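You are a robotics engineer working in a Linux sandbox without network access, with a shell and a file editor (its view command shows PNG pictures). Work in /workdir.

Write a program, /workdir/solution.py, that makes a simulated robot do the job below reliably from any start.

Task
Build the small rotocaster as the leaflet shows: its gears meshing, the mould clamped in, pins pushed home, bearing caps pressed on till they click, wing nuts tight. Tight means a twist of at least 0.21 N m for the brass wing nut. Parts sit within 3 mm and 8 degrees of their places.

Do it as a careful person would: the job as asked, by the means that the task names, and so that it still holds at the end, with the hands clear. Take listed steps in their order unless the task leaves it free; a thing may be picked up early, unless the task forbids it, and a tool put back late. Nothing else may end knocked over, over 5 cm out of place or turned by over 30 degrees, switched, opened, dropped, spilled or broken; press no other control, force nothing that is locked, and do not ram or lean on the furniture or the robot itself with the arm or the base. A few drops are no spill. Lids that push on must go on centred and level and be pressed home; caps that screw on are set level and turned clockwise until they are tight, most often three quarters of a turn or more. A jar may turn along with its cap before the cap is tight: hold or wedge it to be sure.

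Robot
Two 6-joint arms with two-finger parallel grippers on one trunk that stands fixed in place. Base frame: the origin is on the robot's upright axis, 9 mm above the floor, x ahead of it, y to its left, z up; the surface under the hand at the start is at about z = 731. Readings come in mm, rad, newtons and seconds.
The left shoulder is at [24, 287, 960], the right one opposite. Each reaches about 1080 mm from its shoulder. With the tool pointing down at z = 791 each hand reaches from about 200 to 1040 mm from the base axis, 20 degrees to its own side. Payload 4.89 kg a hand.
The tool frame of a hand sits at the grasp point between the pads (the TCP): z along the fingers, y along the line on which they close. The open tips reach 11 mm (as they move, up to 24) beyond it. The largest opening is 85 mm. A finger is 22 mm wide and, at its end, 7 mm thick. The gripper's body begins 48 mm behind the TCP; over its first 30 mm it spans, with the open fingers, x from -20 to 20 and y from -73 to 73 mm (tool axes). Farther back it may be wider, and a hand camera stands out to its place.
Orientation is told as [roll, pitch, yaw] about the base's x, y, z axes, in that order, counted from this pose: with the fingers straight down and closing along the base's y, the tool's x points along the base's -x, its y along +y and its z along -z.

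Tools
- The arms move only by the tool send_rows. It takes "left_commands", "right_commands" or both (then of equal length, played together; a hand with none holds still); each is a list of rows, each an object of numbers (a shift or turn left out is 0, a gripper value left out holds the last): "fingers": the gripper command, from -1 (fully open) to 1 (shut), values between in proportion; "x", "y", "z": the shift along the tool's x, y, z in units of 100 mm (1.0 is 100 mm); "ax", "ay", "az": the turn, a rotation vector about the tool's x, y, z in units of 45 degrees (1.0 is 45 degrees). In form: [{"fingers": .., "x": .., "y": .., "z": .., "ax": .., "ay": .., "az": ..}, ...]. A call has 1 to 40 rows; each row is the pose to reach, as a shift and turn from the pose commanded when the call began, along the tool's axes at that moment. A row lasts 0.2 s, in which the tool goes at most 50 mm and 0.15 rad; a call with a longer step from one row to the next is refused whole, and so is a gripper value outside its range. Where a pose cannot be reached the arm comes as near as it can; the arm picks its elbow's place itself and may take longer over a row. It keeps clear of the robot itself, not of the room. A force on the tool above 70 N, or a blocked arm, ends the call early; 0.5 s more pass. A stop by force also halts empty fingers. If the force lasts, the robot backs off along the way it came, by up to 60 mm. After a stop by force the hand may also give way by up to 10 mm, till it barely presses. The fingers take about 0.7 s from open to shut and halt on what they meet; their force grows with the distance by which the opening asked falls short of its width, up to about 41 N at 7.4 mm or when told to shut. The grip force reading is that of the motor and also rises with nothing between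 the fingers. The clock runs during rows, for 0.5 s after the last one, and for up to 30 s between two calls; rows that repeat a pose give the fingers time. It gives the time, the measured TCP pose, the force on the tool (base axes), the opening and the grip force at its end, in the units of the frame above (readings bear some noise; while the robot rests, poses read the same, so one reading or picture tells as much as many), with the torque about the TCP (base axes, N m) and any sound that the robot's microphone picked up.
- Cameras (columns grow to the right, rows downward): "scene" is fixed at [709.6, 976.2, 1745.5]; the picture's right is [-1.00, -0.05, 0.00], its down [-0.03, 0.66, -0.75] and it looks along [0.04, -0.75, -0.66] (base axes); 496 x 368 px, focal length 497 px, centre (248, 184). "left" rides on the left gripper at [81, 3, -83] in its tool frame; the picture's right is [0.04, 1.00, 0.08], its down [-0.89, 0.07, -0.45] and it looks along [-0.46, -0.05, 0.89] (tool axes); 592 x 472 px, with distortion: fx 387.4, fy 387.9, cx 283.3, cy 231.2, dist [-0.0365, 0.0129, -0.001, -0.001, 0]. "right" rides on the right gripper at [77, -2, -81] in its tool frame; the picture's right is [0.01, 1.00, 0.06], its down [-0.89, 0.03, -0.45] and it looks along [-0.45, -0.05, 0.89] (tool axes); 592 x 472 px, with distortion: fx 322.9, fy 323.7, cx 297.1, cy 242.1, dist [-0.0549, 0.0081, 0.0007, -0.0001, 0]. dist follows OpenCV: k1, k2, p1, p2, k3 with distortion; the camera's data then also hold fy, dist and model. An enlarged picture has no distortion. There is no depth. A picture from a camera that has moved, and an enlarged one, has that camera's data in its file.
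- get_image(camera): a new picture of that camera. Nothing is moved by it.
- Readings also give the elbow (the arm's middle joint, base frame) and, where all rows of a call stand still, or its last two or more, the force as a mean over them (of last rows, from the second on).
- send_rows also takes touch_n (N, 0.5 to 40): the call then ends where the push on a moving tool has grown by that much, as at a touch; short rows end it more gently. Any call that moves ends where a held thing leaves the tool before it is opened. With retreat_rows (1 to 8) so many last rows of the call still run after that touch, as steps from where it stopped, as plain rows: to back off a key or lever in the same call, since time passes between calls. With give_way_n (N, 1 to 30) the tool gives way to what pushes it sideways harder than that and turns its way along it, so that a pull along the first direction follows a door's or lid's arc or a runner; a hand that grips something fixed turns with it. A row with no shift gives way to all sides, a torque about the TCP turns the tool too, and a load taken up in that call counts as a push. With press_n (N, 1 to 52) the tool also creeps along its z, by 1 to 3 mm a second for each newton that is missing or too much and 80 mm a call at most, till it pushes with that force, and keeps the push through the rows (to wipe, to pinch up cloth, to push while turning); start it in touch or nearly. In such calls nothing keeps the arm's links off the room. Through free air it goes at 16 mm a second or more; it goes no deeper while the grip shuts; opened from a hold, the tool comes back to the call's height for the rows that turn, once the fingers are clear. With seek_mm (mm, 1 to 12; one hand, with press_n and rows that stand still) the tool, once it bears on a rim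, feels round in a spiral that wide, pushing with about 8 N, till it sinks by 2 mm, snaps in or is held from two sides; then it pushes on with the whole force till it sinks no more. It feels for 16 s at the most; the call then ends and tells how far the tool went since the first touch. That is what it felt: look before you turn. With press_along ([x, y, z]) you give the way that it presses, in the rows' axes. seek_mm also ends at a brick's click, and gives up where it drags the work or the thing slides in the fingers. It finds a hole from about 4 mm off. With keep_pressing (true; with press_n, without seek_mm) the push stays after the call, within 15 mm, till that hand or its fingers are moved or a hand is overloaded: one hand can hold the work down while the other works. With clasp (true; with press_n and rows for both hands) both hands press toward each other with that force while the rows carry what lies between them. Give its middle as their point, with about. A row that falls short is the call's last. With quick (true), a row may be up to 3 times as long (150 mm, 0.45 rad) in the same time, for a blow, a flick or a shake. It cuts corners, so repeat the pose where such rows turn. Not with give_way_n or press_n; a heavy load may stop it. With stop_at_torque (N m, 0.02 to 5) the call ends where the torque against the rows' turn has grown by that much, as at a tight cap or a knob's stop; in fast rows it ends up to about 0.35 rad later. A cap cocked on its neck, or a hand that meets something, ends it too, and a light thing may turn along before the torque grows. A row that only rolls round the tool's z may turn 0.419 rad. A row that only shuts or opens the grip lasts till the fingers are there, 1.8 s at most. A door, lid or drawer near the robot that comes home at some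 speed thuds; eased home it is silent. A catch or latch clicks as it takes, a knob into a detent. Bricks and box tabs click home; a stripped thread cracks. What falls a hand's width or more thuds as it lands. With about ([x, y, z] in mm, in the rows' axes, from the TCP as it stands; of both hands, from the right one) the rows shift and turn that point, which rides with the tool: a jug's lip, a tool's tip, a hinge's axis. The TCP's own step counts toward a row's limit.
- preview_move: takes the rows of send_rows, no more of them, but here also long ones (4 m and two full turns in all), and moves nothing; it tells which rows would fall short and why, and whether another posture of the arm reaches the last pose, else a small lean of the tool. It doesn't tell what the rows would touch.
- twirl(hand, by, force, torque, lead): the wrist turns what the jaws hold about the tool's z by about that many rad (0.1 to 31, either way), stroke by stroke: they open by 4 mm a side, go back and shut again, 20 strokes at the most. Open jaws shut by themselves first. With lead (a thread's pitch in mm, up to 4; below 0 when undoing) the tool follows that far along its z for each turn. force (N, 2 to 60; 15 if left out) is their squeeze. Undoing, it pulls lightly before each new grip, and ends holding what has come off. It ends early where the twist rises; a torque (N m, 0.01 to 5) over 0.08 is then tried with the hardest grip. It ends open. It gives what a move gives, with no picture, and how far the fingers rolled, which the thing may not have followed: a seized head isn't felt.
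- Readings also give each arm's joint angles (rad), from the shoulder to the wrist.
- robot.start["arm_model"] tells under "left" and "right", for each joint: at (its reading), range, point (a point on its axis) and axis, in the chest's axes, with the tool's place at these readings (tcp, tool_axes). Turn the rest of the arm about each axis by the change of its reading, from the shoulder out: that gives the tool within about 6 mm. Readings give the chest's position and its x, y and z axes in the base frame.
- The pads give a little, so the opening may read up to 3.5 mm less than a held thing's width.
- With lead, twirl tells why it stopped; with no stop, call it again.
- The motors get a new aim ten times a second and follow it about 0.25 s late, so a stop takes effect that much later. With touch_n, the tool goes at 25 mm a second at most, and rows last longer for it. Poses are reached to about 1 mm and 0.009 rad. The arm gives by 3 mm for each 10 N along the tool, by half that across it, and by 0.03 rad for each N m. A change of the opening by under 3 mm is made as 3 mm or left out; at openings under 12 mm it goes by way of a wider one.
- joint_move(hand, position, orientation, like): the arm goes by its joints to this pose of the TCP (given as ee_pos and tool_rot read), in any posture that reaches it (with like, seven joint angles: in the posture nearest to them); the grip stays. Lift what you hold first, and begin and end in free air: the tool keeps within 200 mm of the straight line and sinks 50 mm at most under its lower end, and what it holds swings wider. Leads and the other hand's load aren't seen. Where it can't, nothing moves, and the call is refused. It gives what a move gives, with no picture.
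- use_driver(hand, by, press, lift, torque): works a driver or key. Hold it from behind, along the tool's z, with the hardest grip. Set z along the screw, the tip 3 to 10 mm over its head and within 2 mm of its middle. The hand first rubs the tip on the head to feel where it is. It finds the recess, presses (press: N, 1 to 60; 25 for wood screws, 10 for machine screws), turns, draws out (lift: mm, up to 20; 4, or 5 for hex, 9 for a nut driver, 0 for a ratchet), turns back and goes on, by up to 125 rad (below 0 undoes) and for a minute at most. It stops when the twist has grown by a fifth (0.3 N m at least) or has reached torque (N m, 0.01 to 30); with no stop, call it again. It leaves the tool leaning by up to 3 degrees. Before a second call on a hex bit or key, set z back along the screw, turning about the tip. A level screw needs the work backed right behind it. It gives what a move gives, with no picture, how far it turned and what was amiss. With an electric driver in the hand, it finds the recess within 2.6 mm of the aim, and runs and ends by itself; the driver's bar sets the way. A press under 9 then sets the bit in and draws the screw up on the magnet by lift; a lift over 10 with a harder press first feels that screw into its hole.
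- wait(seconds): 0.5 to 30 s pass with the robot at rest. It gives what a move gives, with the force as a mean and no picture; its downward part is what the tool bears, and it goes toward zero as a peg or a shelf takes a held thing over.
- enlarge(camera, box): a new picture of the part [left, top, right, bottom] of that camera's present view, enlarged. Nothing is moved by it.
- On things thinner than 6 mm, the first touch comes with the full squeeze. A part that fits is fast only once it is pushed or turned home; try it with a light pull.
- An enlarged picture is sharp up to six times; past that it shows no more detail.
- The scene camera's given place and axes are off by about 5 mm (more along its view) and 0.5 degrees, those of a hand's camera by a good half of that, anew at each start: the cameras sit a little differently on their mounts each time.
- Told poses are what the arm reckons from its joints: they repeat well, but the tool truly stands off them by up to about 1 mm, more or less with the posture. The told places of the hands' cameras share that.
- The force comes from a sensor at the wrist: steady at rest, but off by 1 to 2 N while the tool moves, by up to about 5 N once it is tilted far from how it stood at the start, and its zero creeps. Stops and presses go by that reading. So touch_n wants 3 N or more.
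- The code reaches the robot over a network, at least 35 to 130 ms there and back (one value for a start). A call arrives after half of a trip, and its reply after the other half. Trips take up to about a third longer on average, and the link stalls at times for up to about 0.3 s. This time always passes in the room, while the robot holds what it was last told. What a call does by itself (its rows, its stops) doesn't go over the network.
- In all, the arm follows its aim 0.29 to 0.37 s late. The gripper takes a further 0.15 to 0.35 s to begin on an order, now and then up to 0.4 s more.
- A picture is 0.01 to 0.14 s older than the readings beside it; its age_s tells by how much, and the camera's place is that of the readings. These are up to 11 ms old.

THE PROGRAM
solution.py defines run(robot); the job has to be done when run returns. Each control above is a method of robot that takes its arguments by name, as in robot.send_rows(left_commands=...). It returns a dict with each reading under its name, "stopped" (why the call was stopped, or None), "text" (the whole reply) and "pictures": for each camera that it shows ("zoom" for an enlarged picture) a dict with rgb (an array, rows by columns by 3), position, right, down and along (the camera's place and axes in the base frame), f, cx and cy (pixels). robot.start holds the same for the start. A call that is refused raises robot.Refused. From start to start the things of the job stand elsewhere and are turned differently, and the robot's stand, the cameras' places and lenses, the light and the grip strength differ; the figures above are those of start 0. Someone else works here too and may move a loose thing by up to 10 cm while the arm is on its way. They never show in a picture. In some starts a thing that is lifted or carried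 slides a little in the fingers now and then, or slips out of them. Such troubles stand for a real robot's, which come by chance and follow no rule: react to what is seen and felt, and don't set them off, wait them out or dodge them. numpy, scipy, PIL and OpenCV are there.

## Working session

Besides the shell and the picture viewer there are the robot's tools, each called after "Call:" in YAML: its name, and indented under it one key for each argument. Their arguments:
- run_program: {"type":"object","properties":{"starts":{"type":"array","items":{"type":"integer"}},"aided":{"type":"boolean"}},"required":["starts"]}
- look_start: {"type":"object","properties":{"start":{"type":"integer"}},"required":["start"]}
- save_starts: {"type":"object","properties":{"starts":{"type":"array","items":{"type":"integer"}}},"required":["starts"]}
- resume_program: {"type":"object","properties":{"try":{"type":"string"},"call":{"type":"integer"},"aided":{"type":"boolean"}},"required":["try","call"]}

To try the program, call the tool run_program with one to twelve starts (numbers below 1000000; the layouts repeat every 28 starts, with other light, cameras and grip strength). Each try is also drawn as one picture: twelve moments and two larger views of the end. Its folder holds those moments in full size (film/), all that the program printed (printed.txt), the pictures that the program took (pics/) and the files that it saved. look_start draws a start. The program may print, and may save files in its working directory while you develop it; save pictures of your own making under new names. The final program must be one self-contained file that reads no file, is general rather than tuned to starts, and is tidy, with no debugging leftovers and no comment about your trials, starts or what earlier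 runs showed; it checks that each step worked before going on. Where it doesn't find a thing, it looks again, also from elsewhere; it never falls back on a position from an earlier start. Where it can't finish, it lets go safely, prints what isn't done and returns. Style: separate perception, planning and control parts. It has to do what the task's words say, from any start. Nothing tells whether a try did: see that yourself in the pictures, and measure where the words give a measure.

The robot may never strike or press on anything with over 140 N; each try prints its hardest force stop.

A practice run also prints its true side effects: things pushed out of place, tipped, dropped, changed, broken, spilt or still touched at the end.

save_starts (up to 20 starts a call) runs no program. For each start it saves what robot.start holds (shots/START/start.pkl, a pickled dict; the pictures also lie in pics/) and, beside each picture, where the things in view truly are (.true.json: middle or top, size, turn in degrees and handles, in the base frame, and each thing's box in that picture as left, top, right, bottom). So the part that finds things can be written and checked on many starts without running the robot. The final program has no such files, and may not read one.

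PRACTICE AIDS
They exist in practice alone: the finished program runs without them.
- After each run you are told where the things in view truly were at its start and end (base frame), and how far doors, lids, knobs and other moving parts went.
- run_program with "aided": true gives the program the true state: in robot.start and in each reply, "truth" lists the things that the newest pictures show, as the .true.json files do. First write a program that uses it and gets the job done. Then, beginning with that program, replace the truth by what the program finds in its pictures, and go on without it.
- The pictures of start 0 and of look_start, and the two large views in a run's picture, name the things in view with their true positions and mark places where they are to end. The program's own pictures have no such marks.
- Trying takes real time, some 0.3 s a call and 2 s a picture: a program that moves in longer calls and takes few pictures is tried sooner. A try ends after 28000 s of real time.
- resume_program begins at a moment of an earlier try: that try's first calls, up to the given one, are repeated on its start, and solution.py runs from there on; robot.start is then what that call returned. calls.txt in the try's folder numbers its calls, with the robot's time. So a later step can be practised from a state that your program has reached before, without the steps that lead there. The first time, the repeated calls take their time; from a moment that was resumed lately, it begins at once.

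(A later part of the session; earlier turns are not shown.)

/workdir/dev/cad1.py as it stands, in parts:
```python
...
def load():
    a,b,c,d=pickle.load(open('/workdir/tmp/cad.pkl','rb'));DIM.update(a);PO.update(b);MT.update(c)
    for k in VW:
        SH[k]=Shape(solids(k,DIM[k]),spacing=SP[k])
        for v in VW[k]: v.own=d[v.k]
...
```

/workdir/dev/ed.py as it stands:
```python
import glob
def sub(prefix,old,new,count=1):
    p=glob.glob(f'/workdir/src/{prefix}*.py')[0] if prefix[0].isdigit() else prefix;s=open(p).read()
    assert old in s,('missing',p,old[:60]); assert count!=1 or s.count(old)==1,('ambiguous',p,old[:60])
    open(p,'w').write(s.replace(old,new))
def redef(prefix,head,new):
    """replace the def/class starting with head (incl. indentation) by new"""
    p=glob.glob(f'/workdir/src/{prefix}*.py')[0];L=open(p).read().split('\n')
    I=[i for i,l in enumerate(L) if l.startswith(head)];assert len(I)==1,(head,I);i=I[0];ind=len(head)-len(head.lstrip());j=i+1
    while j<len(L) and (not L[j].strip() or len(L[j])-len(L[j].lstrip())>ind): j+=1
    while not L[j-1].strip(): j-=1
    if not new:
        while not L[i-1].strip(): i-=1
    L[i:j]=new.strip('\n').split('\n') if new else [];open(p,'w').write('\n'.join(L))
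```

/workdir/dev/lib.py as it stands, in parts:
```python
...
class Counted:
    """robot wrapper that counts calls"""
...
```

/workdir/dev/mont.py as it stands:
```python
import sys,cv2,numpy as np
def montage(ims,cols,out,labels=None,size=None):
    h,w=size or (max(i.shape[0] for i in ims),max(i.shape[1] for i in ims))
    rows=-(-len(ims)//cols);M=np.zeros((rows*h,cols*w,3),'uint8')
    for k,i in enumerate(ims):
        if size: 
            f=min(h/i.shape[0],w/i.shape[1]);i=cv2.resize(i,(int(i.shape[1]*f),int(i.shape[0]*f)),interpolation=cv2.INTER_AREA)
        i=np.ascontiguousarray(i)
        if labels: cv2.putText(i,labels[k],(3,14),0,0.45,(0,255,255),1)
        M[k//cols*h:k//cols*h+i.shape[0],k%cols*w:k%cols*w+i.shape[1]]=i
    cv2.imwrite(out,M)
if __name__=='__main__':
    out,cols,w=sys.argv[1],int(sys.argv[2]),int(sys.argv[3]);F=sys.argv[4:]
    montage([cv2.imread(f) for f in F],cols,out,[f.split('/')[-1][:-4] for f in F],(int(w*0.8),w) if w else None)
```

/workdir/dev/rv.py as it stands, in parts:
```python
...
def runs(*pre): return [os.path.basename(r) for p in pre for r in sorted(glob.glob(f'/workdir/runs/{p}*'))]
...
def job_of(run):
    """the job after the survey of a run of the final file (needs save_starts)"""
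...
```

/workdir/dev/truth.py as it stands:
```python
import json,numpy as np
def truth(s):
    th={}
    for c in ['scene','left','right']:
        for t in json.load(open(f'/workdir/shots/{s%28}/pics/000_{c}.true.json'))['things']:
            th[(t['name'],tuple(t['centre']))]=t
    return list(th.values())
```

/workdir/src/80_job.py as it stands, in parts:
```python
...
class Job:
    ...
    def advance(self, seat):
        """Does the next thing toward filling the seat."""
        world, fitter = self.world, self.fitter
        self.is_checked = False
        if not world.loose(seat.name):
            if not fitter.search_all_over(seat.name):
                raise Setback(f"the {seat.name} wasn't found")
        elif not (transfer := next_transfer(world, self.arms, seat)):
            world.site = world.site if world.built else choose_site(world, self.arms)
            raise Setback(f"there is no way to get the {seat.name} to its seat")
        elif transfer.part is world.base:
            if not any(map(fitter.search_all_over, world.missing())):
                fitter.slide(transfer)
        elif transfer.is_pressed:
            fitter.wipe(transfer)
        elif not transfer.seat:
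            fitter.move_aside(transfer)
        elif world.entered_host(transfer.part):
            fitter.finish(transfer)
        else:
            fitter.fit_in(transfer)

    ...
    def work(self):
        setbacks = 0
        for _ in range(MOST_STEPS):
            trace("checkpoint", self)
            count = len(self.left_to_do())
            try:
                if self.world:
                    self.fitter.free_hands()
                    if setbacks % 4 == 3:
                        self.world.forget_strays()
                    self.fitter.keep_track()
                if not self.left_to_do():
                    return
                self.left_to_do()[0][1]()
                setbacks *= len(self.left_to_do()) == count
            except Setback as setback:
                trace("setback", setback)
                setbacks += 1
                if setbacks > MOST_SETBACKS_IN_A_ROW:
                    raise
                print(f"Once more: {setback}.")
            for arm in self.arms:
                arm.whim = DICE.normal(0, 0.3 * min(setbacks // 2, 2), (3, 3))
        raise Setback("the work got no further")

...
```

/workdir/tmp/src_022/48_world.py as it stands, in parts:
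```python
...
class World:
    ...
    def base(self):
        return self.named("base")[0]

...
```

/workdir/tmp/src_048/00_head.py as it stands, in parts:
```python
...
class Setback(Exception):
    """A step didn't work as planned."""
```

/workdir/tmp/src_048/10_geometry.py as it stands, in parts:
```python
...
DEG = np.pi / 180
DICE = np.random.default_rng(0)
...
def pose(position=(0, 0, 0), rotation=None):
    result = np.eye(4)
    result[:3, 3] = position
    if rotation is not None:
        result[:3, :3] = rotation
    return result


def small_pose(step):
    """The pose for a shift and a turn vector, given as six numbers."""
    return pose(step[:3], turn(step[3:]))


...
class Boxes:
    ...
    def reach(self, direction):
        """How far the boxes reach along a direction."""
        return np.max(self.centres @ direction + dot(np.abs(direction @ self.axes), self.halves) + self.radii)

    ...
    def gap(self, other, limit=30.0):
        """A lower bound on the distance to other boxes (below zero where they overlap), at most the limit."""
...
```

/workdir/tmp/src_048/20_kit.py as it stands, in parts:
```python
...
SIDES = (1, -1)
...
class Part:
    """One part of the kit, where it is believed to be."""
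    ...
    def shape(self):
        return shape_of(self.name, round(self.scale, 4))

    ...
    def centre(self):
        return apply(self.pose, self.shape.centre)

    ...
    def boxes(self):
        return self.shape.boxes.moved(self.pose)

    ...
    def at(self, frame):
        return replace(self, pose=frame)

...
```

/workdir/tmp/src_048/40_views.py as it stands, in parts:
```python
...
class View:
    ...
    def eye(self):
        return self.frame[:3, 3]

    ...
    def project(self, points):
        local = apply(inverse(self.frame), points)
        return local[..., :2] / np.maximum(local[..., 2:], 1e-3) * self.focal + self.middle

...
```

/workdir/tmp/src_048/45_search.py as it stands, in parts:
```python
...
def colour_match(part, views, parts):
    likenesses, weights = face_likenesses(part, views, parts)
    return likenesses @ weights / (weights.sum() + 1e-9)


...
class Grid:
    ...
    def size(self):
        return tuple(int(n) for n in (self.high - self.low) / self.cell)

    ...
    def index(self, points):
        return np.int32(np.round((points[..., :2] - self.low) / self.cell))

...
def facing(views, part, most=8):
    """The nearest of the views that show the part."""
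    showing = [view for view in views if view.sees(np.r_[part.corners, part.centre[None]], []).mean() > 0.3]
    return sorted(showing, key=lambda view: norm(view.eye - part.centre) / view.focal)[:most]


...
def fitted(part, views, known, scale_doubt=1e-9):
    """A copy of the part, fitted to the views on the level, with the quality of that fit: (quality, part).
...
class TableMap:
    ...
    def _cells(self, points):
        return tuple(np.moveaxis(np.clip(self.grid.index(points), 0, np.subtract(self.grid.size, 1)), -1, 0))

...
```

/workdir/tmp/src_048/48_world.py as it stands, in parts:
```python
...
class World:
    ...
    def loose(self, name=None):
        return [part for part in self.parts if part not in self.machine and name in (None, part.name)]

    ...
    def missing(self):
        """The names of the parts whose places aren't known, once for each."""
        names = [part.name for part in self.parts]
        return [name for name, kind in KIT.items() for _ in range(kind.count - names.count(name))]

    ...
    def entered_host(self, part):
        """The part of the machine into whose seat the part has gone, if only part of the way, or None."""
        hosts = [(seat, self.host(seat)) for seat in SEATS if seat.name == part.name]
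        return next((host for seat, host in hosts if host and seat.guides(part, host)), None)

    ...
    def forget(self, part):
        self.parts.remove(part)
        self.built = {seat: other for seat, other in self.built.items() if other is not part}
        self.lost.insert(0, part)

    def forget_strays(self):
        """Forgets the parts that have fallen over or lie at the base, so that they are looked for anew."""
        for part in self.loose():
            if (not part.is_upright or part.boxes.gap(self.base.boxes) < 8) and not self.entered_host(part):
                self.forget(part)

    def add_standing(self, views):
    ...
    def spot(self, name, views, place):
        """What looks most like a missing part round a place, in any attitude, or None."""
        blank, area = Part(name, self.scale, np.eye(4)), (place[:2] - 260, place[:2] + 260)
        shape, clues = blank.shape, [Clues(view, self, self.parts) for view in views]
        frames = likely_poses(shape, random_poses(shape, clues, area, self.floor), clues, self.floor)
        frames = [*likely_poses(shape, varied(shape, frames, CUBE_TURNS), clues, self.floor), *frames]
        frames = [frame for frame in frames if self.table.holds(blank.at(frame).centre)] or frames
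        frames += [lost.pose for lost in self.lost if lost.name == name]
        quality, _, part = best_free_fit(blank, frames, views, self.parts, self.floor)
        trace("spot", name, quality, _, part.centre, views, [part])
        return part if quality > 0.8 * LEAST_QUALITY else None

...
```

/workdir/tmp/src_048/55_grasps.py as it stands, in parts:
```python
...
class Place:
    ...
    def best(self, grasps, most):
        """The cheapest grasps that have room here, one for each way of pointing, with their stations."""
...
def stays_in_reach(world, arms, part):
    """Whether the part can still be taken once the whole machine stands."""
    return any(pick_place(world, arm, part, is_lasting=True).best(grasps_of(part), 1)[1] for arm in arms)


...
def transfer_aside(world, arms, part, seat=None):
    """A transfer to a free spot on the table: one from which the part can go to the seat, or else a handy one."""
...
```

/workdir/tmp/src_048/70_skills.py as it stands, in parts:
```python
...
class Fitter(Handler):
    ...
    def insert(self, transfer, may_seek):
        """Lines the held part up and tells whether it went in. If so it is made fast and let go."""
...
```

```bash
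cd /workdir; cp solution.py tmp/solution_048.py; cat dev/rv.py; cat dev/pc.py; tail -75 runs/048_start189/calls.txt | awk '{printf "%s:%s:%s ", $1,$2,substr($4,1,1)}'; ls runs/048_start189/pics | tail -4
```

```text
import lib
from sv import *
from pc import pics
def ck(run,n): 
    F=sorted(glob.glob(f'/workdir/runs/{run}/ck*.pkl'));j=pickle.load(open([f for f in F if int(f[-8:-4])<=n][-1],"rb"))[0];return upgrade(j)
def views_of(run,calls,job):
    V=[];P=pics(run)
    for n in calls:
        f=P[n];j=json.load(open(f[:-3]+'json'));j['rgb']=cv2.imread(f)[...,::-1].copy()
        arm=max(job.arms,key=lambda a:a.model.side*j['position'][1]) if 'camera' not in j else [a for a in job.arms if a.hand in str(j['camera'])][0];tool=camera_frame(j)@inverse(arm.mount)
        V.append(View(j,arm.camera,arm.body(tool,60)))
    return V
def show(V,parts,k=.5): cv2.imwrite('/workdir/tmp/a.png',np.hstack([cv2.resize(overlay(v,parts),(int(640*k),int(510*k)),interpolation=cv2.INTER_AREA) for v in V]))
def survey_of(run):
    job=pickle.load(open(sorted(glob.glob(f'/workdir/runs/{run}/ck*.pkl'))[1],'rb'))[0];calls=sorted(pics(run))[:22];V=[];W=[]
    for a in job.arms: a.camera=Camera()
    for k,n in enumerate(calls):
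        f=pics(run)[n];j=json.load(open(f[:-3]+'json'));j['rgb']=cv2.imread(f)[...,::-1].copy();V.append((j,job.arms[k%2]))
    for k in range(0,22,2):
        B=Boxes.join([a.body(camera_frame(j)@inverse(a.mount),85) for j,a in V[k:k+2]])
        W+=[View(j,a.camera,B) for j,a in V[k:k+2]]
    return job,W
def runs(*pre): return [os.path.basename(r) for p in pre for r in sorted(glob.glob(f'/workdir/runs/{p}*'))]
def plan_view(w,extra=(),k=.6):
    g=w.table.grid;im=cv2.cvtColor(cv2.resize(np.uint8(80*(w.table.room>0)+40*(w.table.room>25)),None,fx=g.cell*k,fy=g.cell*k,interpolation=0),cv2.COLOR_GRAY2BGR)
    def draw(B,c):
        for C in B.corners: cv2.polylines(im,[cv2.convexHull(np.int32(((C[:,:2]-g.low)*k)[:,::-1].copy()))],True,c,1)
    for p in w.parts: draw(p.boxes,(0,255,255))
    for B in extra: draw(B,(255,0,255))
    return im[::-1,::-1]
class _R: pass
def job_of(run):
    """the job after the survey of a run of the final file (needs save_starts)"""
    f=f'/workdir/tmp/job_{run}.pkl'
    if os.path.exists(f): return pickle.load(open(f,'rb'))
    r=_R();r.start=pickle.load(open(f'/workdir/shots/{run.split("start")[1]}/start.pkl','rb'));job=Job(r);job.rig.robot=None;P=pics(run);V=[];W=[]
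    for k,n in enumerate(sorted(P)[:22]):
        j=json.load(open(P[n][:-3]+'json'));j['rgb']=cv2.imread(P[n])[...,::-1].copy();V.append((j,job.arms[k%2]))
    for k in range(0,22,2):
        B=Boxes.join([a.body(camera_frame(j)@inverse(a.mount),85) for j,a in V[k:k+2]]);W+=[View(j,a.camera,B) for j,a in V[k:k+2]]
    job.world=World([a.camera for a in job.arms],W);pickle.dump(job,open(f,'wb'));return job
# pc.py run scale cols call... : the pictures of these calls, into tmp/a.png
import sys,cv2,glob,numpy as np
def pics(run):
    d=glob.glob(f'/workdir/runs/{run}')[0];C=[int(l.split()[0]) for l in open(d+'/calls.txt') if 'enlarge' in l];F=sorted(glob.glob(d+'/pics/*_zoom.png'),key=lambda f:int(f.split('/')[-1].split('_')[0]))
    return dict(zip(C[::-1],F[::-1]))
if __name__=='__main__':
    P=pics(sys.argv[1]);k=float(sys.argv[2]);cols=int(sys.argv[3]);T=[cv2.resize(cv2.imread(P[min(P,key=lambda c:abs(c-int(n)))]),(int(640*k),int(510*k)),interpolation=cv2.INTER_AREA) for n in sys.argv[4:]]
    T+=[T[0]*0]*(-len(T)%cols);cv2.imwrite('/workdir/tmp/a.png',np.vstack([np.hstack(T[i:i+cols]) for i in range(0,len(T),cols)]))
729:1212.0:s 730:1214.2:s 731:1216.1:s 732:1219.0:s 733:1220.8:s 734:1223.1:s 735:1224.9:s 736:1227.8:s 737:1229.4:s 738:1231.6:s 739:1233.3:s 740:1236.1:s 741:1237.6:s 742:1239.0:s 743:1244.5:s 744:1244.5:e 745:1244.6:e 746:1245.8:e 747:1245.9:e 748:1254.2:s 749:1259.5:s 750:1261.1:s 751:1261.2:e 752:1262.3:s 753:1264.4:s 754:1266.0:s 755:1267.7:s 756:1268.9:s 757:1270.6:s 758:1272.8:s 759:1274.3:s 760:1276.5:s 761:1278.2:s 762:1281.2:s 763:1282.6:s 764:1284.9:s 765:1286.5:s 766:1289.3:s 767:1290.8:s 768:1293.1:s 769:1294.8:s 770:1297.6:s 771:1299.3:s 772:1301.6:s 773:1303.2:s 774:1306.7:s 775:1308.3:s 776:1309.8:s 777:1317.2:s 778:1317.2:e 779:1317.3:e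 780:1323.5:e 781:1323.5:e 782:1325.2:e 783:1325.3:e 784:1327.1:e 785:1327.1:e 786:1329.0:e 787:1329.0:e 788:1330.7:e 789:1330.8:e 790:1332.6:e 791:1332.6:e 792:1334.5:e 793:1334.5:e 794:1336.4:e 795:1336.5:e 796:1338.2:e 797:1338.3:e 798:1340.1:e 799:1340.1:e 800:1341.9:e 801:1342.0:e 802:1350.9:s 803:1356.6:s 855_zoom.json
855_zoom.png
856_zoom.json
856_zoom.png
```

```bash
cd /workdir/dev; export OMP_NUM_THREADS=1 OPENBLAS_NUM_THREADS=1; cat > t2.py <<'E'
from rv import *
Counted.quiet=True
j=job_of('048_start189');w=j.world
for p in w.loose('wing nut'):
    print(p.centre,p.pose[:3,:3].round(2).tolist(),[round(p.boxes.gap(b,50)) for b in w.table.strangers],stays_in_reach(w,j.arms,p))
    t=transfer_aside(w,j.arms,p);print(t and (t.arm.hand,t.cost))
print(w.missing(),w.scale)
for b in w.table.strangers: print(b.centres,b.halves)
E
python3 t2.py; python3 pc.py 048_start189 0.6 3 744 745 778 779 780 781
```

```text
[951.5  421.18 754.71] [[-0.0, -1.0, -0.0], [1.0, -0.0, -0.0], [0.0, -0.0, 1.0]] [50, 50, 50, 50, 50, 50, 50, 50, 50, 50, 50, 50, 50, 50, 50, 50, 50] True
('left', np.float64(2.0959097488238445))
[1297.03  310.44  755.72] [[-0.11, -0.99, 0.0], [0.99, -0.11, -0.0], [0.0, 0.0, 1.0]] [50, 50, 50, 50, 50, 50, 50, 50, 50, 50, 50, 50, 50, 50, 50, 43, 50] False
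None
[] 0.9651209695843369
[[1202.5  -325.    785.19]] [[25.   2.5 37.5]]
[[1102.5  -300.    830.19]] [[55.  17.5 82.5]]
[[1200.   -302.5   803.94]] [[37.5  20.   56.25]]
[[1172.5  -262.5   907.69]] [[125.  20. 160.]]
[[1177.5  -222.5   907.69]] [[125.  20. 160.]]
[[1187.5  -182.5   907.69]] [[120.  20. 160.]]
[[1192.5  -142.5   907.69]] [[120.  20. 160.]]
[[1205.   -102.5   907.69]] [[112.5  20.  160. ]]
[[1207.5   -62.5   907.69]] [[115.  20. 160.]]
[[1210.    -22.5   907.69]] [[112.5  20.  160. ]]
[[1222.5    17.5   907.69]] [[110.  20. 160.]]
[[1225.     57.5   907.69]] [[107.5  20.  160. ]]
[[1167.5    85.    815.19]] [[45.   7.5 67.5]]
[[1280.    225.    766.44]] [[12.5  12.5  18.75]]
[[1280.    240.    766.44]] [[12.5   2.5  18.75]]
[[1222.5   350.    785.19]] [[25.   7.5 37.5]]
[[1222.5   365.    785.19]] [[25.   7.5 37.5]]
```

View /workdir/tmp/a.png

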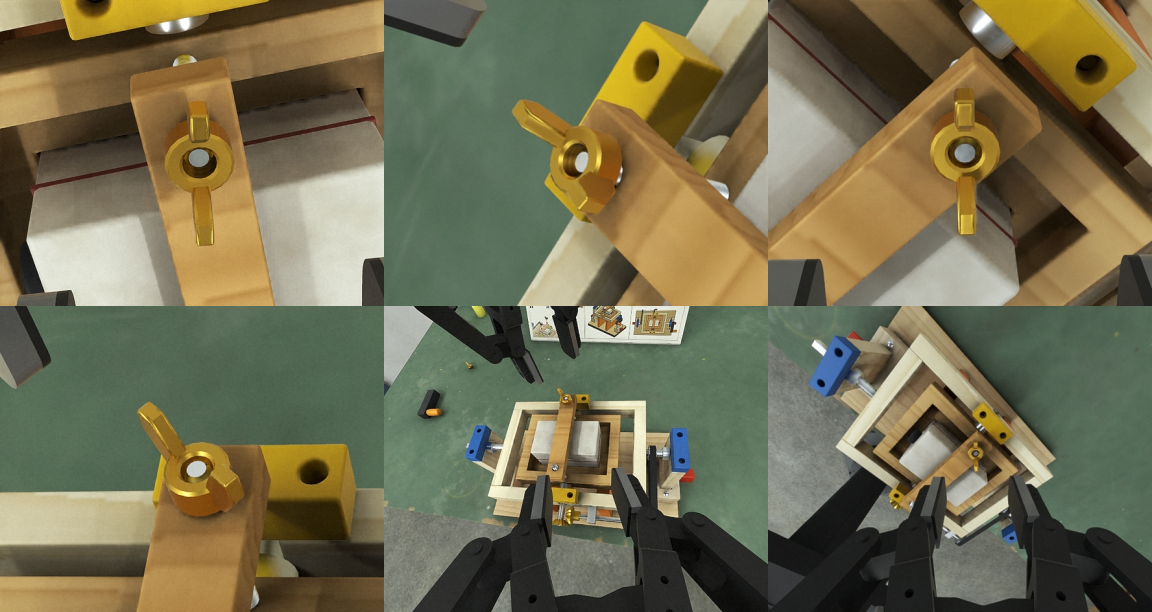

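```bash
cd /workdir; sed -n '/^class TableMap/,$p' src/45*; grep -n "brass" src/*.py | cut -c1-170
```

```text
class TableMap:
    """Where the table is bare, and boxes around whatever else stands on it besides the parts.

    The edge is a pose on its front edge, with x pointing inward.
    """

    def __init__(self, area, floor, views, parts):
        self.grid = Grid(*area, 5.0)
        bare = np.max([self.grid.warp(view, likeness_image(view, "table"), floor) for view in views], 0) > 0.5
        seen = np.max([self.grid.warp(view, open_pixels(view, parts), floor) for view in views], 0) > 0.5
        _, labels, stats, _ = cv2.connectedComponentsWithStats(
            cv2.morphologyEx(np.uint8(bare), cv2.MORPH_OPEN, np.ones((5, 5))))
        outline = cv2.convexHull(cv2.findNonZero(np.uint8(labels == 1 + stats[1:, cv2.CC_STAT_AREA].argmax())))
        self.top = cv2.fillConvexPoly(np.zeros(bare.shape, np.uint8), outline, 1)
        columns = np.percentile(np.nonzero(self.top)[1], (25, 75)).astype(int)
        ends = self.grid.position(np.c_[self.top.argmax(0)[columns] - 0.5, columns])
        self.edge = pose(np.r_[ends.mean(0), floor], turn(-np.arctan2(*(ends[1] - ends[0])) * Z))
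        strange = cv2.morphologyEx(np.uint8(self.top & seen & ~bare & ~self.covered(parts, 30)), cv2.MORPH_OPEN,
                                   np.ones((5, 5)))
        self.room = cv2.distanceTransform(self.top & ~strange, cv2.DIST_L2, 3) * self.grid.cell
        self.strangers = [Boxes.of([solid]) for solid in self._boxes_around(strange, floor)]

    def covered(self, parts, margin):
        mask = np.zeros(self.grid.size, np.uint8)
        for part in parts:
            cv2.fillConvexPoly(mask, cv2.convexHull(self.grid.index(part.corners)[:, ::-1].copy()), 1)
        return cv2.distanceTransform(1 - mask, cv2.DIST_L2, 3) <= margin / self.grid.cell

    def _boxes_around(self, mask, floor, strip=8):
        for column in range(0, mask.shape[1], strip):
            for left, top, width, height, _ in cv2.connectedComponentsWithStats(mask[:, column:column + strip])[2][1:]:
                low = self.grid.position((top - 0.5, column + left - 0.5))
                high = low + self.grid.cell * np.array([height, width])
                yield box((low[0], high[0]), (low[1], high[1]), (floor, floor + min(320, 1.5 * (high[0] - low[0]))))

    def _cells(self, points):
        return tuple(np.moveaxis(np.clip(self.grid.index(points), 0, np.subtract(self.grid.size, 1)), -1, 0))

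    def holds(self, point):
        return bool(self.top[self._cells(point)])

    def spread_places(self):
        """Places that, looked at in turn, show all of the table that is within reach."""
        places = [np.array([x, y]) for x in (700.0, 950.0) for y in range(-750, 751, 250)]
        return sorted(filter(self.holds, places), key=lambda place: abs(place[1]))

    def room_at(self, points):
        """The least distance of the points from the table's edge and from strange things."""
        return self.room[self._cells(points)].min(-1)
src/20_kit.py:64:            rough(rod((0, 100.5, 12), Y, 5, 13, "brass")), rough(rod((0, 105.5, 12), Y, 2.5, 22, "brass"))]
src/20_kit.py:73:            rod((-110, 92.7, 12), X, 86, 6, "steel"), rod((-24, 92.7, 12), X, 10, 12, "brass"),
src/20_kit.py:74:            rough(rod((-14, 92.7, 12), X, 2.5, 22, "brass")), rough(rod((-11.5, 92.7, 12), X, 5, 13, "brass")),
src/20_kit.py:110:        2, [rod((0, 0, 0), Z, 7, 13.8, "brass", 1), rod((0, 0, 0), Z, 7, 6.6)]
src/20_kit.py:111:        + both_sides(lambda s: [box((9.3 * s, 14.2 * s), 3.4, (9, 15), "brass", 0.3),
src/20_kit.py:112:                                rough(box((5.9 * s, 12.3 * s), 3.4, (2, 13), "brass", 0, turn(0.6 * s * Y)))]),
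src/45_search.py:10:    "black": ((-0.04, -0.17), (0, 0.02), 0.09, -9, 0.05), "brass": ((0.14, 0.72), (0.42, 0.85), 0.28, -9, 9),
```

```bash
cd /workdir; sed -n '1,/^class TableMap/p' src/45* | sed -n '5,60p;/^def find_standing/,/^def find_base/p'; sed -n '/^def standing_guesses/,/^def /p;/^def fitted(/,/^def /p' src/45*; grep -n "^def \|^class " src/45* src/46*
```

```text
# Each material's tints lie about a line in (red less green, green less blue): its ends, its least width, and the
# least and most lightness against the table's.
TINTS = {
    "pine": ((0.04, 0.12), (0.14, 0.31), 0.085, -0.7, 9), "beech": ((0.2, 0.26), (0.36, 0.42), 0.125, -1, 9),
    "steel": ((0, -0.02), (0, 0.05), 0.08, -0.5, 9), "white": ((0, 0), (0.02, 0.05), 0.08, -0.3, 9),
    "black": ((-0.04, -0.17), (0, 0.02), 0.09, -9, 0.05), "brass": ((0.14, 0.72), (0.42, 0.85), 0.28, -9, 9),
    "orange": ((0.52, 0.47), (0.76, 1), 0.18, -9, 9), "yellow": ((0.15, 0.57), (0.33, 1), 0.17, -0.7, 9),
    "red": ((0.7, 0), (1.5, 0.03), 0.25, -9, 9), "blue": ((-0.27, -0.35), (-0.42, -0.75), 0.2, -9, 9),
}
LEVEL_DOUBT = (10, 10, 0.02, 1e-5, 1e-5, 0.3)
LEAST_QUALITY = 0.35


def tints(colours):
    lightness = colours.mean(-1) + 3
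    red, green, blue = np.moveaxis(colours, -1, 0) / lightness
    return np.stack([red - green, green - blue, np.log(lightness)], -1)


def learn_colours(camera, views):
    """Takes white from the lightest pixels and the table's colour from the greenish ones."""
    colours = np.concatenate([view.pyramid[2].reshape(-1, 3) for view in views if view.camera is camera])
    colours = colours[colours.max(1) < 250]
    white = np.median(colours[colours.min(1) >= np.percentile(colours.min(1), 97)], 0)
    camera.white = white / white.mean()
    seen = tints(colours / camera.white)
    greenness = seen[:, 1] - 3 * seen[:, 0]
    camera.table = np.median(seen[greenness > np.percentile(greenness, 60)], 0)


def likeness(colours, camera, material):
    """How well colours go with a material, from 0 to 1."""
    seen = tints(colours / camera.white)
    table = (0.7 * camera.table[:2], 1.3 * camera.table[:2], 0.07, -9, 9)
    start, end, width, darkest, lightest = TINTS.get(material, table)
    offset, line = seen[..., :2] - np.float32(start), np.float32(end) - np.float32(start)
    offset -= np.clip(offset @ line / (line @ line), 0, 1)[..., None] * line
    width = np.maximum(width, 0.28 * norm(seen[..., :2] - offset))
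    lightness = seen[..., 2] - camera.table[2]
    misfit = dot(offset, offset) / width ** 2 + ((lightness - np.clip(lightness, darkest, lightest)) / 0.25) ** 2
    return 1 / (1 + misfit ** 2)


def likeness_image(view, material):
    if material not in view.likenesses:
        view.likenesses[material] = np.uint8(255 * likeness(view.pyramid[0], view.camera, material))
    return view.likenesses[material].astype(np.float32) / 255


def face_likenesses(part, views, parts, only=None):
    """For each material of the part that is in view, how well its faces show it, and a weight."""
    points, normals, materials = part.shape.faces
    points, normals = apply(part.pose, points + 0.3 * normals), normals @ part.pose[:3, :3].T
    values = {material: [] for material in set(materials)}
    for view in views:
        seen = (dot(normals, unit(view.eye - points)) > 0.3) & ((materials == only) | (only is None))
def find_standing(blank, count, floor, table, views, known, scale_doubt=1e-9):
    """What may be so many parts like the blank that stand upright on the table, as (quality, part), best first."""
    masks = {view: open_pixels(view, known) for view in views}
    found = []
    for part in likely_places(blank, floor, table, masks):
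        sure = [other for quality, other in found if quality > 0.6]
        if len(sure) < count and all(part.boxes.gap(other.boxes) > 0 for other in sure):
            found.append(best_fit(part, views, known + sure, scale_doubt))
    return sorted(found, key=lambda entry: -entry[0])


def find_base(floor, table, views):
def fitted(part, views, known, scale_doubt=1e-9):
    """A copy of the part, fitted to the views on the level, with the quality of that fit: (quality, part).

    As long as the scale is in doubt, so is the height of that level.
    """
    part = part.at(part.pose)
    guess = Guess([part], LEVEL_DOUBT + np.r_[800 * scale_doubt * Z, 0, 0, 0])
    fit([guess], views, known, np.geomspace(np.clip(part.shape.radius / 14, 4, 14), 1.2, 6), scale_doubt=scale_doubt)
    part = plug_checked(part, views, known)
    return guess.agreement * colour_match(part, views, known), part


def fitted_nearby(part, views, known, scale_doubt=1e-9):
src/45_search.py:18:def tints(colours):
src/45_search.py:24:def learn_colours(camera, views):
src/45_search.py:35:def likeness(colours, camera, material):
src/45_search.py:48:def likeness_image(view, material):
src/45_search.py:54:def face_likenesses(part, views, parts, only=None):
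src/45_search.py:68:def colour_match(part, views, parts):
src/45_search.py:73:def colour_evidence(part, views, parts, only=None):
src/45_search.py:78:def open_pixels(view, parts):
src/45_search.py:90:class Grid:
src/45_search.py:116:def laid_down(part, rotation, position):
src/45_search.py:122:def stencil(part, cell):
src/45_search.py:136:def agreed(grid, height, masks, image_of):
src/45_search.py:144:def likely_places(blank, floor, table, masks):
src/45_search.py:165:def quarter_turns(part):
src/45_search.py:172:def facing(views, part, most=8):
src/45_search.py:178:def plug_checked(part, views, known):
src/45_search.py:189:def fitted(part, views, known, scale_doubt=1e-9):
src/45_search.py:201:def fitted_nearby(part, views, known, scale_doubt=1e-9):
src/45_search.py:214:def best_fit(part, views, known, scale_doubt=1e-9):
src/45_search.py:221:def guesses_in_hand(part, tool):
src/45_search.py:232:def guesses_in_seat(part, seat, host):
src/45_search.py:243:def best_guess(guesses, views, known, floor):
src/45_search.py:255:def find_standing(blank, count, floor, table, views, known, scale_doubt=1e-9):
src/45_search.py:266:def find_base(floor, table, views):
src/45_search.py:283:class TableMap:
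src/46_strays.py:10:class Clues:
src/46_strays.py:87:def random_poses(shape, clues, area, floor, count=60000):
src/46_strays.py:99:def varied(shape, frames, rotations, shifts=0):
src/46_strays.py:106:def likely_poses(shape, frames, clues, floor, freedom=1):
src/46_strays.py:129:def fitted_freely(part, views, known, floor):
src/46_strays.py:138:def best_free_fit(part, frames, views, known, floor):
```

```bash
cd /workdir/dev; export OMP_NUM_THREADS=1 OPENBLAS_NUM_THREADS=1; sed -n '122,163p' ../src/45*; sed -n 87,98p ../src/46*; cat > t2.py <<'E'
from rv import *
import lib
Counted.quiet=True
orig=lib.find_standing
def spy(blank,*a,**k):
    r=orig(blank,*a,**k)
    if blank.name=='wing nut': print([(round(float(q),2),p.centre[:2].round().tolist()) for q,p in r],flush=True)
    return r
lib.find_standing=spy
for run in sys.argv[1:]:
    f=f'/workdir/tmp/job_{run}.pkl'
    if os.path.exists(f): os.remove(f)
    print(run);j=job_of(run)
E
python3 t2.py 048_start189; cd ..; python3 - <<'E'
import sys;sys.path.insert(0,'dev')
from rv import *
M={}
for r in runs('046','041','040','038','036'):
    F=sorted(glob.glob(f'/workdir/runs/{r}/ck*.pkl'))
    try: w=pickle.load(open(F[1],'rb'))[0].world
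    except Exception as e: continue
    for p in w.loose(): M.setdefault(p.name,[]).append((round(p.centre[0]),round(p.centre[1]),round(np.hypot(p.centre[0]-24,abs(p.centre[1])-287))))
for k,v in M.items(): print(k,sorted(v,key=lambda e:-e[2])[:4])
E
```

```text
def stencil(part, cell):
    """The height of the part's broadest top, and a kernel that favours its cut there and an empty rim around it."""
    points, normals, materials = part.shape.faces
    tops = (normals @ part.pose[2, :3] > 0.9) & (materials == part.shape.material)
    height = np.median(apply(part.pose, points[tops if tops.mean() > 0.03 else slice(None)])[:, 2]) - 1.5
    rim = int(np.clip(part.shape.radius / 5, 6, 14) / cell) + 1
    steps = np.arange(-int(part.shape.radius / cell) - rim, int(part.shape.radius / cell) + rim + 1) * cell
    plane = np.stack(np.meshgrid(steps, steps, [height], indexing="ij"), -1).reshape(-1, 3)
    inside = np.float32(part.shape.contains(apply(inverse(part.pose), plane), part.shape.material))
    inside = inside.reshape(len(steps), -1)
    around = cv2.dilate(inside, cv2.getStructuringElement(cv2.MORPH_ELLIPSE, (2 * rim + 1,) * 2)) - inside
    return height, inside / inside.sum() - 0.8 * around / around.sum()


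def agreed(grid, height, masks, image_of):
    """For each cell at a height, how well all views that see it agree on a likeness."""
    count = sum(grid.warp(view, mask, height) for view, mask in masks.items())
    total = sum(grid.warp(view, mask * np.log1p(np.clip(8 * image_of(view) - 0.7, 0, 5)), height)
                for view, mask in masks.items())
    return np.expm1((total + 0.08) / (count + 0.1)) / 5


def likely_places(blank, floor, table, masks):
    """Yields the best places for a part that stands upright, by where its foot and top may be."""
    grid = replace(table.grid, cell=max(1.5, 0.75 * blank.kind.spacing))
    height, kernel = stencil(laid_down(blank, np.eye(3), floor * Z), grid.cell)
    shown = agreed(grid, height, masks, lambda view: likeness_image(view, blank.shape.material))
    if height > floor + 30:
        shown = np.minimum(shown, agreed(grid, floor + 3, masks, lambda view: 1 - likeness_image(view, "table")))
    best, best_yaw = np.zeros((2, *grid.size), np.float32)
    for yaw in np.arange(0, 360, 4 if blank.shape.radius > 55 else 10):
        spin = cv2.getRotationMatrix2D((len(kernel) // 2,) * 2, float(yaw), 1)
        scores = cv2.filter2D(shown, -1, cv2.warpAffine(kernel, spin, kernel.shape), borderType=cv2.BORDER_CONSTANT)
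        best_yaw[scores > best] = yaw * DEG
        best = np.maximum(best, scores)
    best *= cv2.resize(table.top, grid.size[::-1])
    for _ in range(3 + 3 * blank.kind.count):
        peak = np.unravel_index(best.argmax(), best.shape)
        if best[peak] > 0.2:
            yield laid_down(blank, turn(best_yaw[peak] * Z), np.r_[grid.position(peak), floor])
        cv2.circle(best, (int(peak[1]), int(peak[0])), int(max(15, blank.shape.radius / 3) / grid.cell), 0, -1)

def random_poses(shape, clues, area, floor, count=60000):
    """Poses at which the shape touches promising spots; half of them are level in one way or another."""
    spots = np.c_[DICE.uniform(*area, (10 ** 6, 2)), floor + 230 * DICE.random(10 ** 6) ** 1.5]
    promise = np.prod([clue.promise(spots, shape.material) for clue in clues], 0) + 1e-12
    frames = np.tile(np.eye(4), (count, 1, 1))
    frames[:, :3, :3] = Rotation.random(count, DICE).as_matrix()
    frames[::2, :3, :3] = turns(DICE.uniform(0, np.pi, (count // 2, 1)) * Z) @ DICE.choice(CUBE_TURNS, count // 2)
    touches = DICE.choice(shape.faces[0][shape.faces[2] == shape.material], (count, 1))
    frames[:, :3, 3] = DICE.choice(spots, count, p=promise / promise.sum()) - dot(frames[:, :3, :3], touches)
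    return frames


048_start189
[(0.65, [951.0, 421.0]), (0.43, [1298.0, 311.0]), (0.34, [1038.0, 275.0]), (0.3, [1311.0, 319.0]), (0.29, [1196.0, 350.0]), (0.26, [1236.0, 356.0]), (0.25, [1270.0, 220.0]), (0.23, [1282.0, 299.0]), (0.21, [1207.0, 357.0])]
rest [(1027, -511, 1028), (1029, -312, 1005), (1028, -312, 1004), (1021, -357, 1000)]
upright [(1081, -390, 1062), (1080, -391, 1061), (1079, -392, 1060), (1048, -20, 1058)]
inner frame [(772, -440, 764), (782, -334, 760), (782, -333, 759), (769, -227, 748)]
outer frame [(837, 561, 858), (867, 177, 851), (871, 263, 848), (871, 264, 847)]
mould [(1084, -447, 1072), (1084, -447, 1072), (1092, -329, 1069), (1092, -329, 1069)]
clamp bar [(742, 23, 765), (741, 23, 764), (740, 24, 763), (703, -27, 727)]
crank [(973, 749, 1055), (953, 650, 997), (993, 395, 975), (992, 395, 974)]
long cap [(955, -180, 938), (914, -362, 893), (894, -177, 877), (859, -49, 869)]
short cap [(999, 0, 1016), (999, 0, 1016), (997, 1, 1015), (997, 435, 984)]
pin [(1004, -45, 1009), (1004, -46, 1009), (1002, -46, 1008), (989, -131, 977)]
wing nut [(991, -508, 992), (934, 633, 974), (934, 633, 974), (933, 632, 972)]
```

Call:
save_starts:
  starts: [185,186,187,188,190,191,192,193,194,195,196]

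```text
shots/185: start.pkl, pics/000_scene.true.json, pics/000_right.true.json, pics/000_left.true.json
shots/186: start.pkl, pics/000_scene.true.json, pics/000_right.true.json, pics/000_left.true.json
shots/187: start.pkl, pics/000_scene.true.json, pics/000_right.true.json, pics/000_left.true.json
shots/188: start.pkl, pics/000_scene.true.json, pics/000_right.true.json, pics/000_left.true.json
shots/190: start.pkl, pics/000_scene.true.json, pics/000_right.true.json, pics/000_left.true.json
shots/191: start.pkl, pics/000_scene.true.json, pics/000_right.true.json, pics/000_left.true.json
shots/192: start.pkl, pics/000_scene.true.json, pics/000_right.true.json, pics/000_left.true.json
shots/193: start.pkl, pics/000_scene.true.json, pics/000_right.true.json, pics/000_left.true.json
shots/194: start.pkl, pics/000_scene.true.json, pics/000_right.true.json, pics/000_left.true.json
shots/195: start.pkl, pics/000_scene.true.json, pics/000_right.true.json, pics/000_left.true.json
shots/196: start.pkl, pics/000_scene.true.json, pics/000_right.true.json, pics/000_left.true.json
```

```bash
cd /workdir/dev; export OMP_NUM_THREADS=1 OPENBLAS_NUM_THREADS=1; cat > /tmp/e1.py <<'E'
from ed import *
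sub('45','LEAST_QUALITY = 0.35\n','LEAST_QUALITY = 0.35\nFARTHEST_REACH = 1160.0\n')
sub('45','''    best *= cv2.resize(table.top, grid.size[::-1])
''','''    best *= cv2.resize(table.top, grid.size[::-1])
    best[grid.index(FARTHEST_REACH * X)[0]:] = 0
''')
sub('45','''        return bool(self.top[self._cells(point)])
''','''        """Whether the point is over the part of the table that the hands can reach."""
        return bool(self.top[self._cells(point)]) and point[0] < FARTHEST_REACH
''')
sub('48','''        blank, area = Part(name, self.scale, np.eye(4)), (place[:2] - 260, place[:2] + 260)
''','''        blank = Part(name, self.scale, np.eye(4))
        area = place[:2] - 260, np.minimum(place[:2] + 260, FARTHEST_REACH)
''')
sub('48','''    def forget_strays(self):
        """Forgets the parts that have fallen over or lie at the base, so that they are looked for anew."""
        for part in self.loose():
            if (not part.is_upright or part.boxes.gap(self.base.boxes) < 8) and not self.entered_host(part):
                self.forget(part)
''','''    def forget_doubtful(self, name=None):
        """Forgets the loose parts of a name, and those that have fallen over or lie at the base, to find them anew."""
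        for part in self.loose():
            is_doubtful = part.name == name or not part.is_upright or part.boxes.gap(self.base.boxes) < 8
            if is_doubtful and not self.entered_host(part):
                self.forget(part)
''')
sub('80','self.world.forget_strays()','self.world.forget_doubtful()')
sub('80','''            raise Setback(f"there is no way''','''            world.forget_doubtful(seat.name)
            raise Setback(f"there is no way''')
E
PYTHONPATH=. python3 /tmp/e1.py; sed -n '/^class Grid/,/^def laid/p' ../src/45*; (python3 t2.py 048_start{185,186,187,188,189,190} > /tmp/o1 2>&1 & python3 t2.py 048_start{191,192,193,194,195,196} > /tmp/o2 2>&1; wait); cat /tmp/o1 /tmp/o2 | sed 's/\.0//g'
```

```text
class Grid:
    """Square cells over a level area; rows run along x and columns along y."""
    low: np.ndarray
    high: np.ndarray
    cell: float

    @property
    def size(self):
        return tuple(int(n) for n in (self.high - self.low) / self.cell)

    def position(self, index):
        return self.low + self.cell * np.asarray(index, float)

    def index(self, points):
        return np.int32(np.round((points[..., :2] - self.low) / self.cell))

    def warp(self, view, image, height):
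        """The image as it falls on the grid at a height."""
        optics = np.array([[view.focal, 0, view.middle[0]], [0, view.focal, view.middle[1]], [0, 0, 1]])
        plane = np.array([[0, self.cell, self.low[0]], [self.cell, 0, self.low[1]], [0, 0, height], [0, 0, 1]])
        mapping = optics @ inverse(view.frame)[:3] @ plane
        warped = cv2.warpPerspective(image, mapping, self.size[::-1], flags=cv2.INTER_LINEAR | cv2.WARP_INVERSE_MAP)
        rows, columns = np.ogrid[:self.size[0], :self.size[1]]
        return warped * (mapping[2, 0] * columns + mapping[2, 1] * rows + mapping[2, 2] > 0)


def laid_down(part, rotation, position):
048_start185
[(0.54, [765, 50]), (0.45, [792, 566]), (0.21, [1158, 574]), (0.19, [761, 41]), (0.17, [1159, 583]), (0.11, [790, 561]), (04, [773, 71]), (03, [785, 59]), (02, [746, 41])]
048_start186
[(0.71, [623, 317]), (0.68, [618, 366])]
048_start187
[(0.69, [724, 132]), (0.69, [755, 619])]
048_start188
[(0.76, [771, -212]), (0.64, [754, 17])]
048_start189
[(0.64, [951, 421]), (0.34, [1038, 275]), (0.19, [1056, 282]), (0.14, [1026, 275]), (06, [1032, 259])]
[(0.62, [1042, 275])]
048_start190
[(0.73, [840, 429]), (0.64, [714, 53])]
048_start191
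[(0.68, [676, 192]), (0.58, [694, 707]), (0.14, [703, 716]), (06, [713, 711]), (05, [675, 702])]
048_start192
[(0.71, [720, 357]), (0.64, [710, 148])]
048_start193
[(0.54, [698, -223]), (0.25, [989, -506]), (0.23, [1166, 57]), (0.11, [1001, -508]), (08, [703, -208]), (05, [977, -514]), (05, [986, -524]), (05, [991, -488]), (03, [715, -218])]
[(0.25, [1166, 57]), (0.24, [989, -506]), (0.23, [1162, 70]), (0.11, [1001, -508]), (06, [991, -488]), (05, [986, -524]), (05, [977, -515])]
048_start194
[(0.84, [858, 102]), (0.75, [636, 446])]
048_start195
[(0.6, [604, 368]), (0.59, [713, 67]), (08, [602, 351]), (08, [609, 385]), (07, [709, 86]), (07, [621, 375]), (06, [589, 361]), (06, [719, 46]), (03, [730, 59])]
048_start196
[(0.75, [774, 335]), (0.73, [710, -265])]
```

```bash
cd /workdir/dev; export OMP_NUM_THREADS=1 OPENBLAS_NUM_THREADS=1; sed -n '/^def quarter_turns/,/^def plug_checked/p;/^def fitted_nearby/,/^def guesses_in_hand/p' ../src/45*; cat > t4.py <<'E'
from rv import *
import lib
Counted.quiet=True
orig=lib.find_standing;K=[]
def spy(blank,count,floor,table,views,known,*a):
    r=orig(blank,count,floor,table,views,known,*a)
    if blank.name=='wing nut': K[:]=[views,list(known),r]
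    return r
lib.find_standing=spy
run='048_start193';os.remove(f'/workdir/tmp/job_{run}.pkl');j=job_of(run)
views,known,r=K
p=[p for q,p in r if p.centre[1]<-480][0]
out=[]
for k in range(40):
    q,s=fitted(p.at(p.pose@small_pose(DICE.normal(0,(3,3,0,0,0,1)))),facing(views,p),known)
    out.append((round(float(q),2),s.centre[:2].round(1).tolist(),round(np.arctan2(s.pose[1,0],s.pose[0,0])/DEG%180),round(float(colour_match(s,facing(views,p),known)),2),s))
out.sort(key=lambda e:-e[0]);print([o[:4] for o in out[:12]])
s=out[0][4];T=[]
for v in facing(views,p):
    u=v.project(s.centre[None])[0].astype(int);im=cv2.copyMakeBorder(v.rgb[...,::-1],40,40,40,40,0)[u[1]:u[1]+80,u[0]:u[0]+80];T.append(cv2.resize(im,(160,160)) if im.shape[:2]==(80,80) else np.zeros((160,160,3),np.uint8))
cv2.imwrite('/workdir/tmp/a.png',np.hstack(T))
E
python3 t4.py
```

```text
def quarter_turns(part):
    """The part turned about the upright line through the middle of its main material."""
    points, _, materials = part.shape.faces
    middle = apply(part.pose, points[materials == part.shape.material].mean(0))
    return [part.at(nudged(part.pose, np.r_[0, 0, 0, k * np.pi / 2 * Z], middle)) for k in range(4)]


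def facing(views, part, most=8):
    """The nearest of the views that show the part."""
    showing = [view for view in views if view.sees(np.r_[part.corners, part.centre[None]], []).mean() > 0.3]
    return sorted(showing, key=lambda view: norm(view.eye - part.centre) / view.focal)[:most]


def plug_checked(part, views, known):
def fitted_nearby(part, views, known, scale_doubt=1e-9):
    """Fits the part from where it is and, while that leaves doubt, from places round about."""
    quality, part = fitted(part, views, known, scale_doubt)
    last = 0.03
    while last + 0.05 < quality < 0.6:
        last = quality
        steps = [np.r_[mm * axis, 0, 0, 0] for axis in part.pose[:3, :3].T if abs(axis[2]) < 0.5 for mm in (9, -9)]
        steps += [np.r_[0, 0, 0, side * 0.25 * Z] for side in (-1, 0, 1)]
        quality, part = max((fitted(part.at(nudged(part.pose, step, part.centre)), views, known, scale_doubt)
                             for step in steps), key=lambda entry: entry[0])
    return quality, part


def best_fit(part, views, known, scale_doubt=1e-9):
    """Fits the part from its best quarter turn."""
    views = facing(views, part)
    part = max(quarter_turns(part), key=lambda turned: colour_evidence(turned, views, known))
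    return fitted_nearby(part, views, known, scale_doubt)


def guesses_in_hand(part, tool):Traceback (most recent call last):
  File "/workdir/dev/t4.py", line 10, in <module>
    run='048_start193';os.remove(f'/workdir/tmp/job_{run}.pkl');j=job_of(run)
                                                                  ~~~~~~^^^^^
  File "/workdir/dev/rv.py", line 41, in job_of
    job.world=World([a.camera for a in job.arms],W);pickle.dump(job,open(f,'wb'));return job
              ~~~~~^^^^^^^^^^^^^^^^^^^^^^^^^^^^^^^^
  File "/workdir/src/48_world.py", line 22, in __init__
    self.base = base = find_base(np.percentile(heights, 22), self.table, views)
                       ~~~~~~~~~^^^^^^^^^^^^^^^^^^^^^^^^^^^^^^^^^^^^^^^^^^^^^^^
  File "/workdir/src/45_search.py", line 271, in find_base
    for entry in find_standing(Part("base", scale, np.eye(4)), 1, floor, table, views, [], scale_doubt=0.02)]
                 ~~~~~~~~~~~~~^^^^^^^^^^^^^^^^^^^^^^^^^^^^^^^^^^^^^^^^^^^^^^^^^^^^^^^^^^^^^^^^^^^^^^^^^^^^^^
TypeError: spy() got an unexpected keyword argument 'scale_doubt'
```

View /workdir/tmp/a.png

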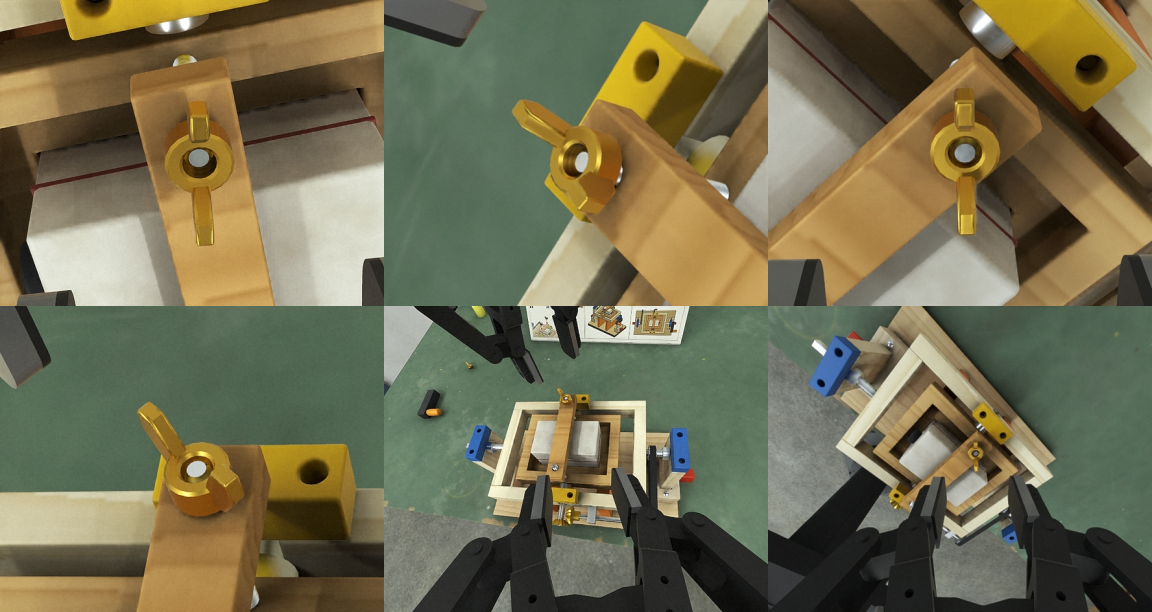

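```bash
cd /workdir/dev; export OMP_NUM_THREADS=1 OPENBLAS_NUM_THREADS=1; cat > /tmp/e1.py <<'E'
from ed import *
sub('45','''    last = 0.03
    while last + 0.05 < quality < 0.6:
        last = quality
        steps = [np.r_[mm * axis, 0, 0, 0] for axis in part.pose[:3, :3].T if abs(axis[2]) < 0.5 for mm in (9, -9)]
        steps += [np.r_[0, 0, 0, side * 0.25 * Z] for side in (-1, 0, 1)]
''','''    last, shift, angle = 0.03, min(9, part.shape.radius / 3.5), max(0.25, 11 / part.shape.radius)
    while last + 0.05 < quality < 0.6:
        last = quality
        steps = [np.r_[s * shift * axis, 0, 0, 0] for axis in part.pose[:3, :3].T if abs(axis[2]) < 0.5 for s in SIDES]
        steps += [np.r_[0, 0, 0, s * angle * Z] for s in (-1, 0, 1)]
''')
E
PYTHONPATH=. python3 /tmp/e1.py; sed -i 's/def spy(blank,count,floor,table,views,known,\*a):/def spy(blank,count,floor,table,views,known,*a,**k):/; s/r=orig(blank,count,floor,table,views,known,\*a)/r=orig(blank,count,floor,table,views,known,*a,**k)/' t4.py; (python3 t2.py 048_start{185,189,193} > /tmp/o1 2>&1 & python3 t4.py > /tmp/o2 2>&1; wait); cat /tmp/o1 /tmp/o2
```

```text
048_start185
[(0.54, [765.0, 50.0]), (0.45, [792.0, 566.0]), (0.21, [1158.0, 574.0]), (0.18, [762.0, 41.0]), (0.17, [1158.0, 585.0]), (0.12, [790.0, 557.0]), (0.04, [773.0, 71.0]), (0.03, [785.0, 59.0]), (0.02, [746.0, 41.0])]
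048_start189
[(0.65, [951.0, 421.0]), (0.39, [1042.0, 278.0]), (0.2, [1056.0, 282.0]), (0.15, [1028.0, 279.0]), (0.06, [1032.0, 259.0])]
048_start193
[(0.56, [992.0, -508.0]), (0.54, [698.0, -223.0]), (0.23, [1163.0, 60.0]), (0.12, [1001.0, -503.0]), (0.08, [703.0, -208.0]), (0.05, [977.0, -514.0]), (0.05, [986.0, -524.0]), (0.05, [991.0, -488.0]), (0.03, [715.0, -218.0])]
Traceback (most recent call last):
  File "/workdir/dev/t4.py", line 10, in <module>
    run='048_start193';os.remove(f'/workdir/tmp/job_{run}.pkl');j=job_of(run)
                       ~~~~~~~~~^^^^^^^^^^^^^^^^^^^^^^^^^^^^^^^
FileNotFoundError: [Errno 2] No such file or directory: '/workdir/tmp/job_048_start193.pkl'
```

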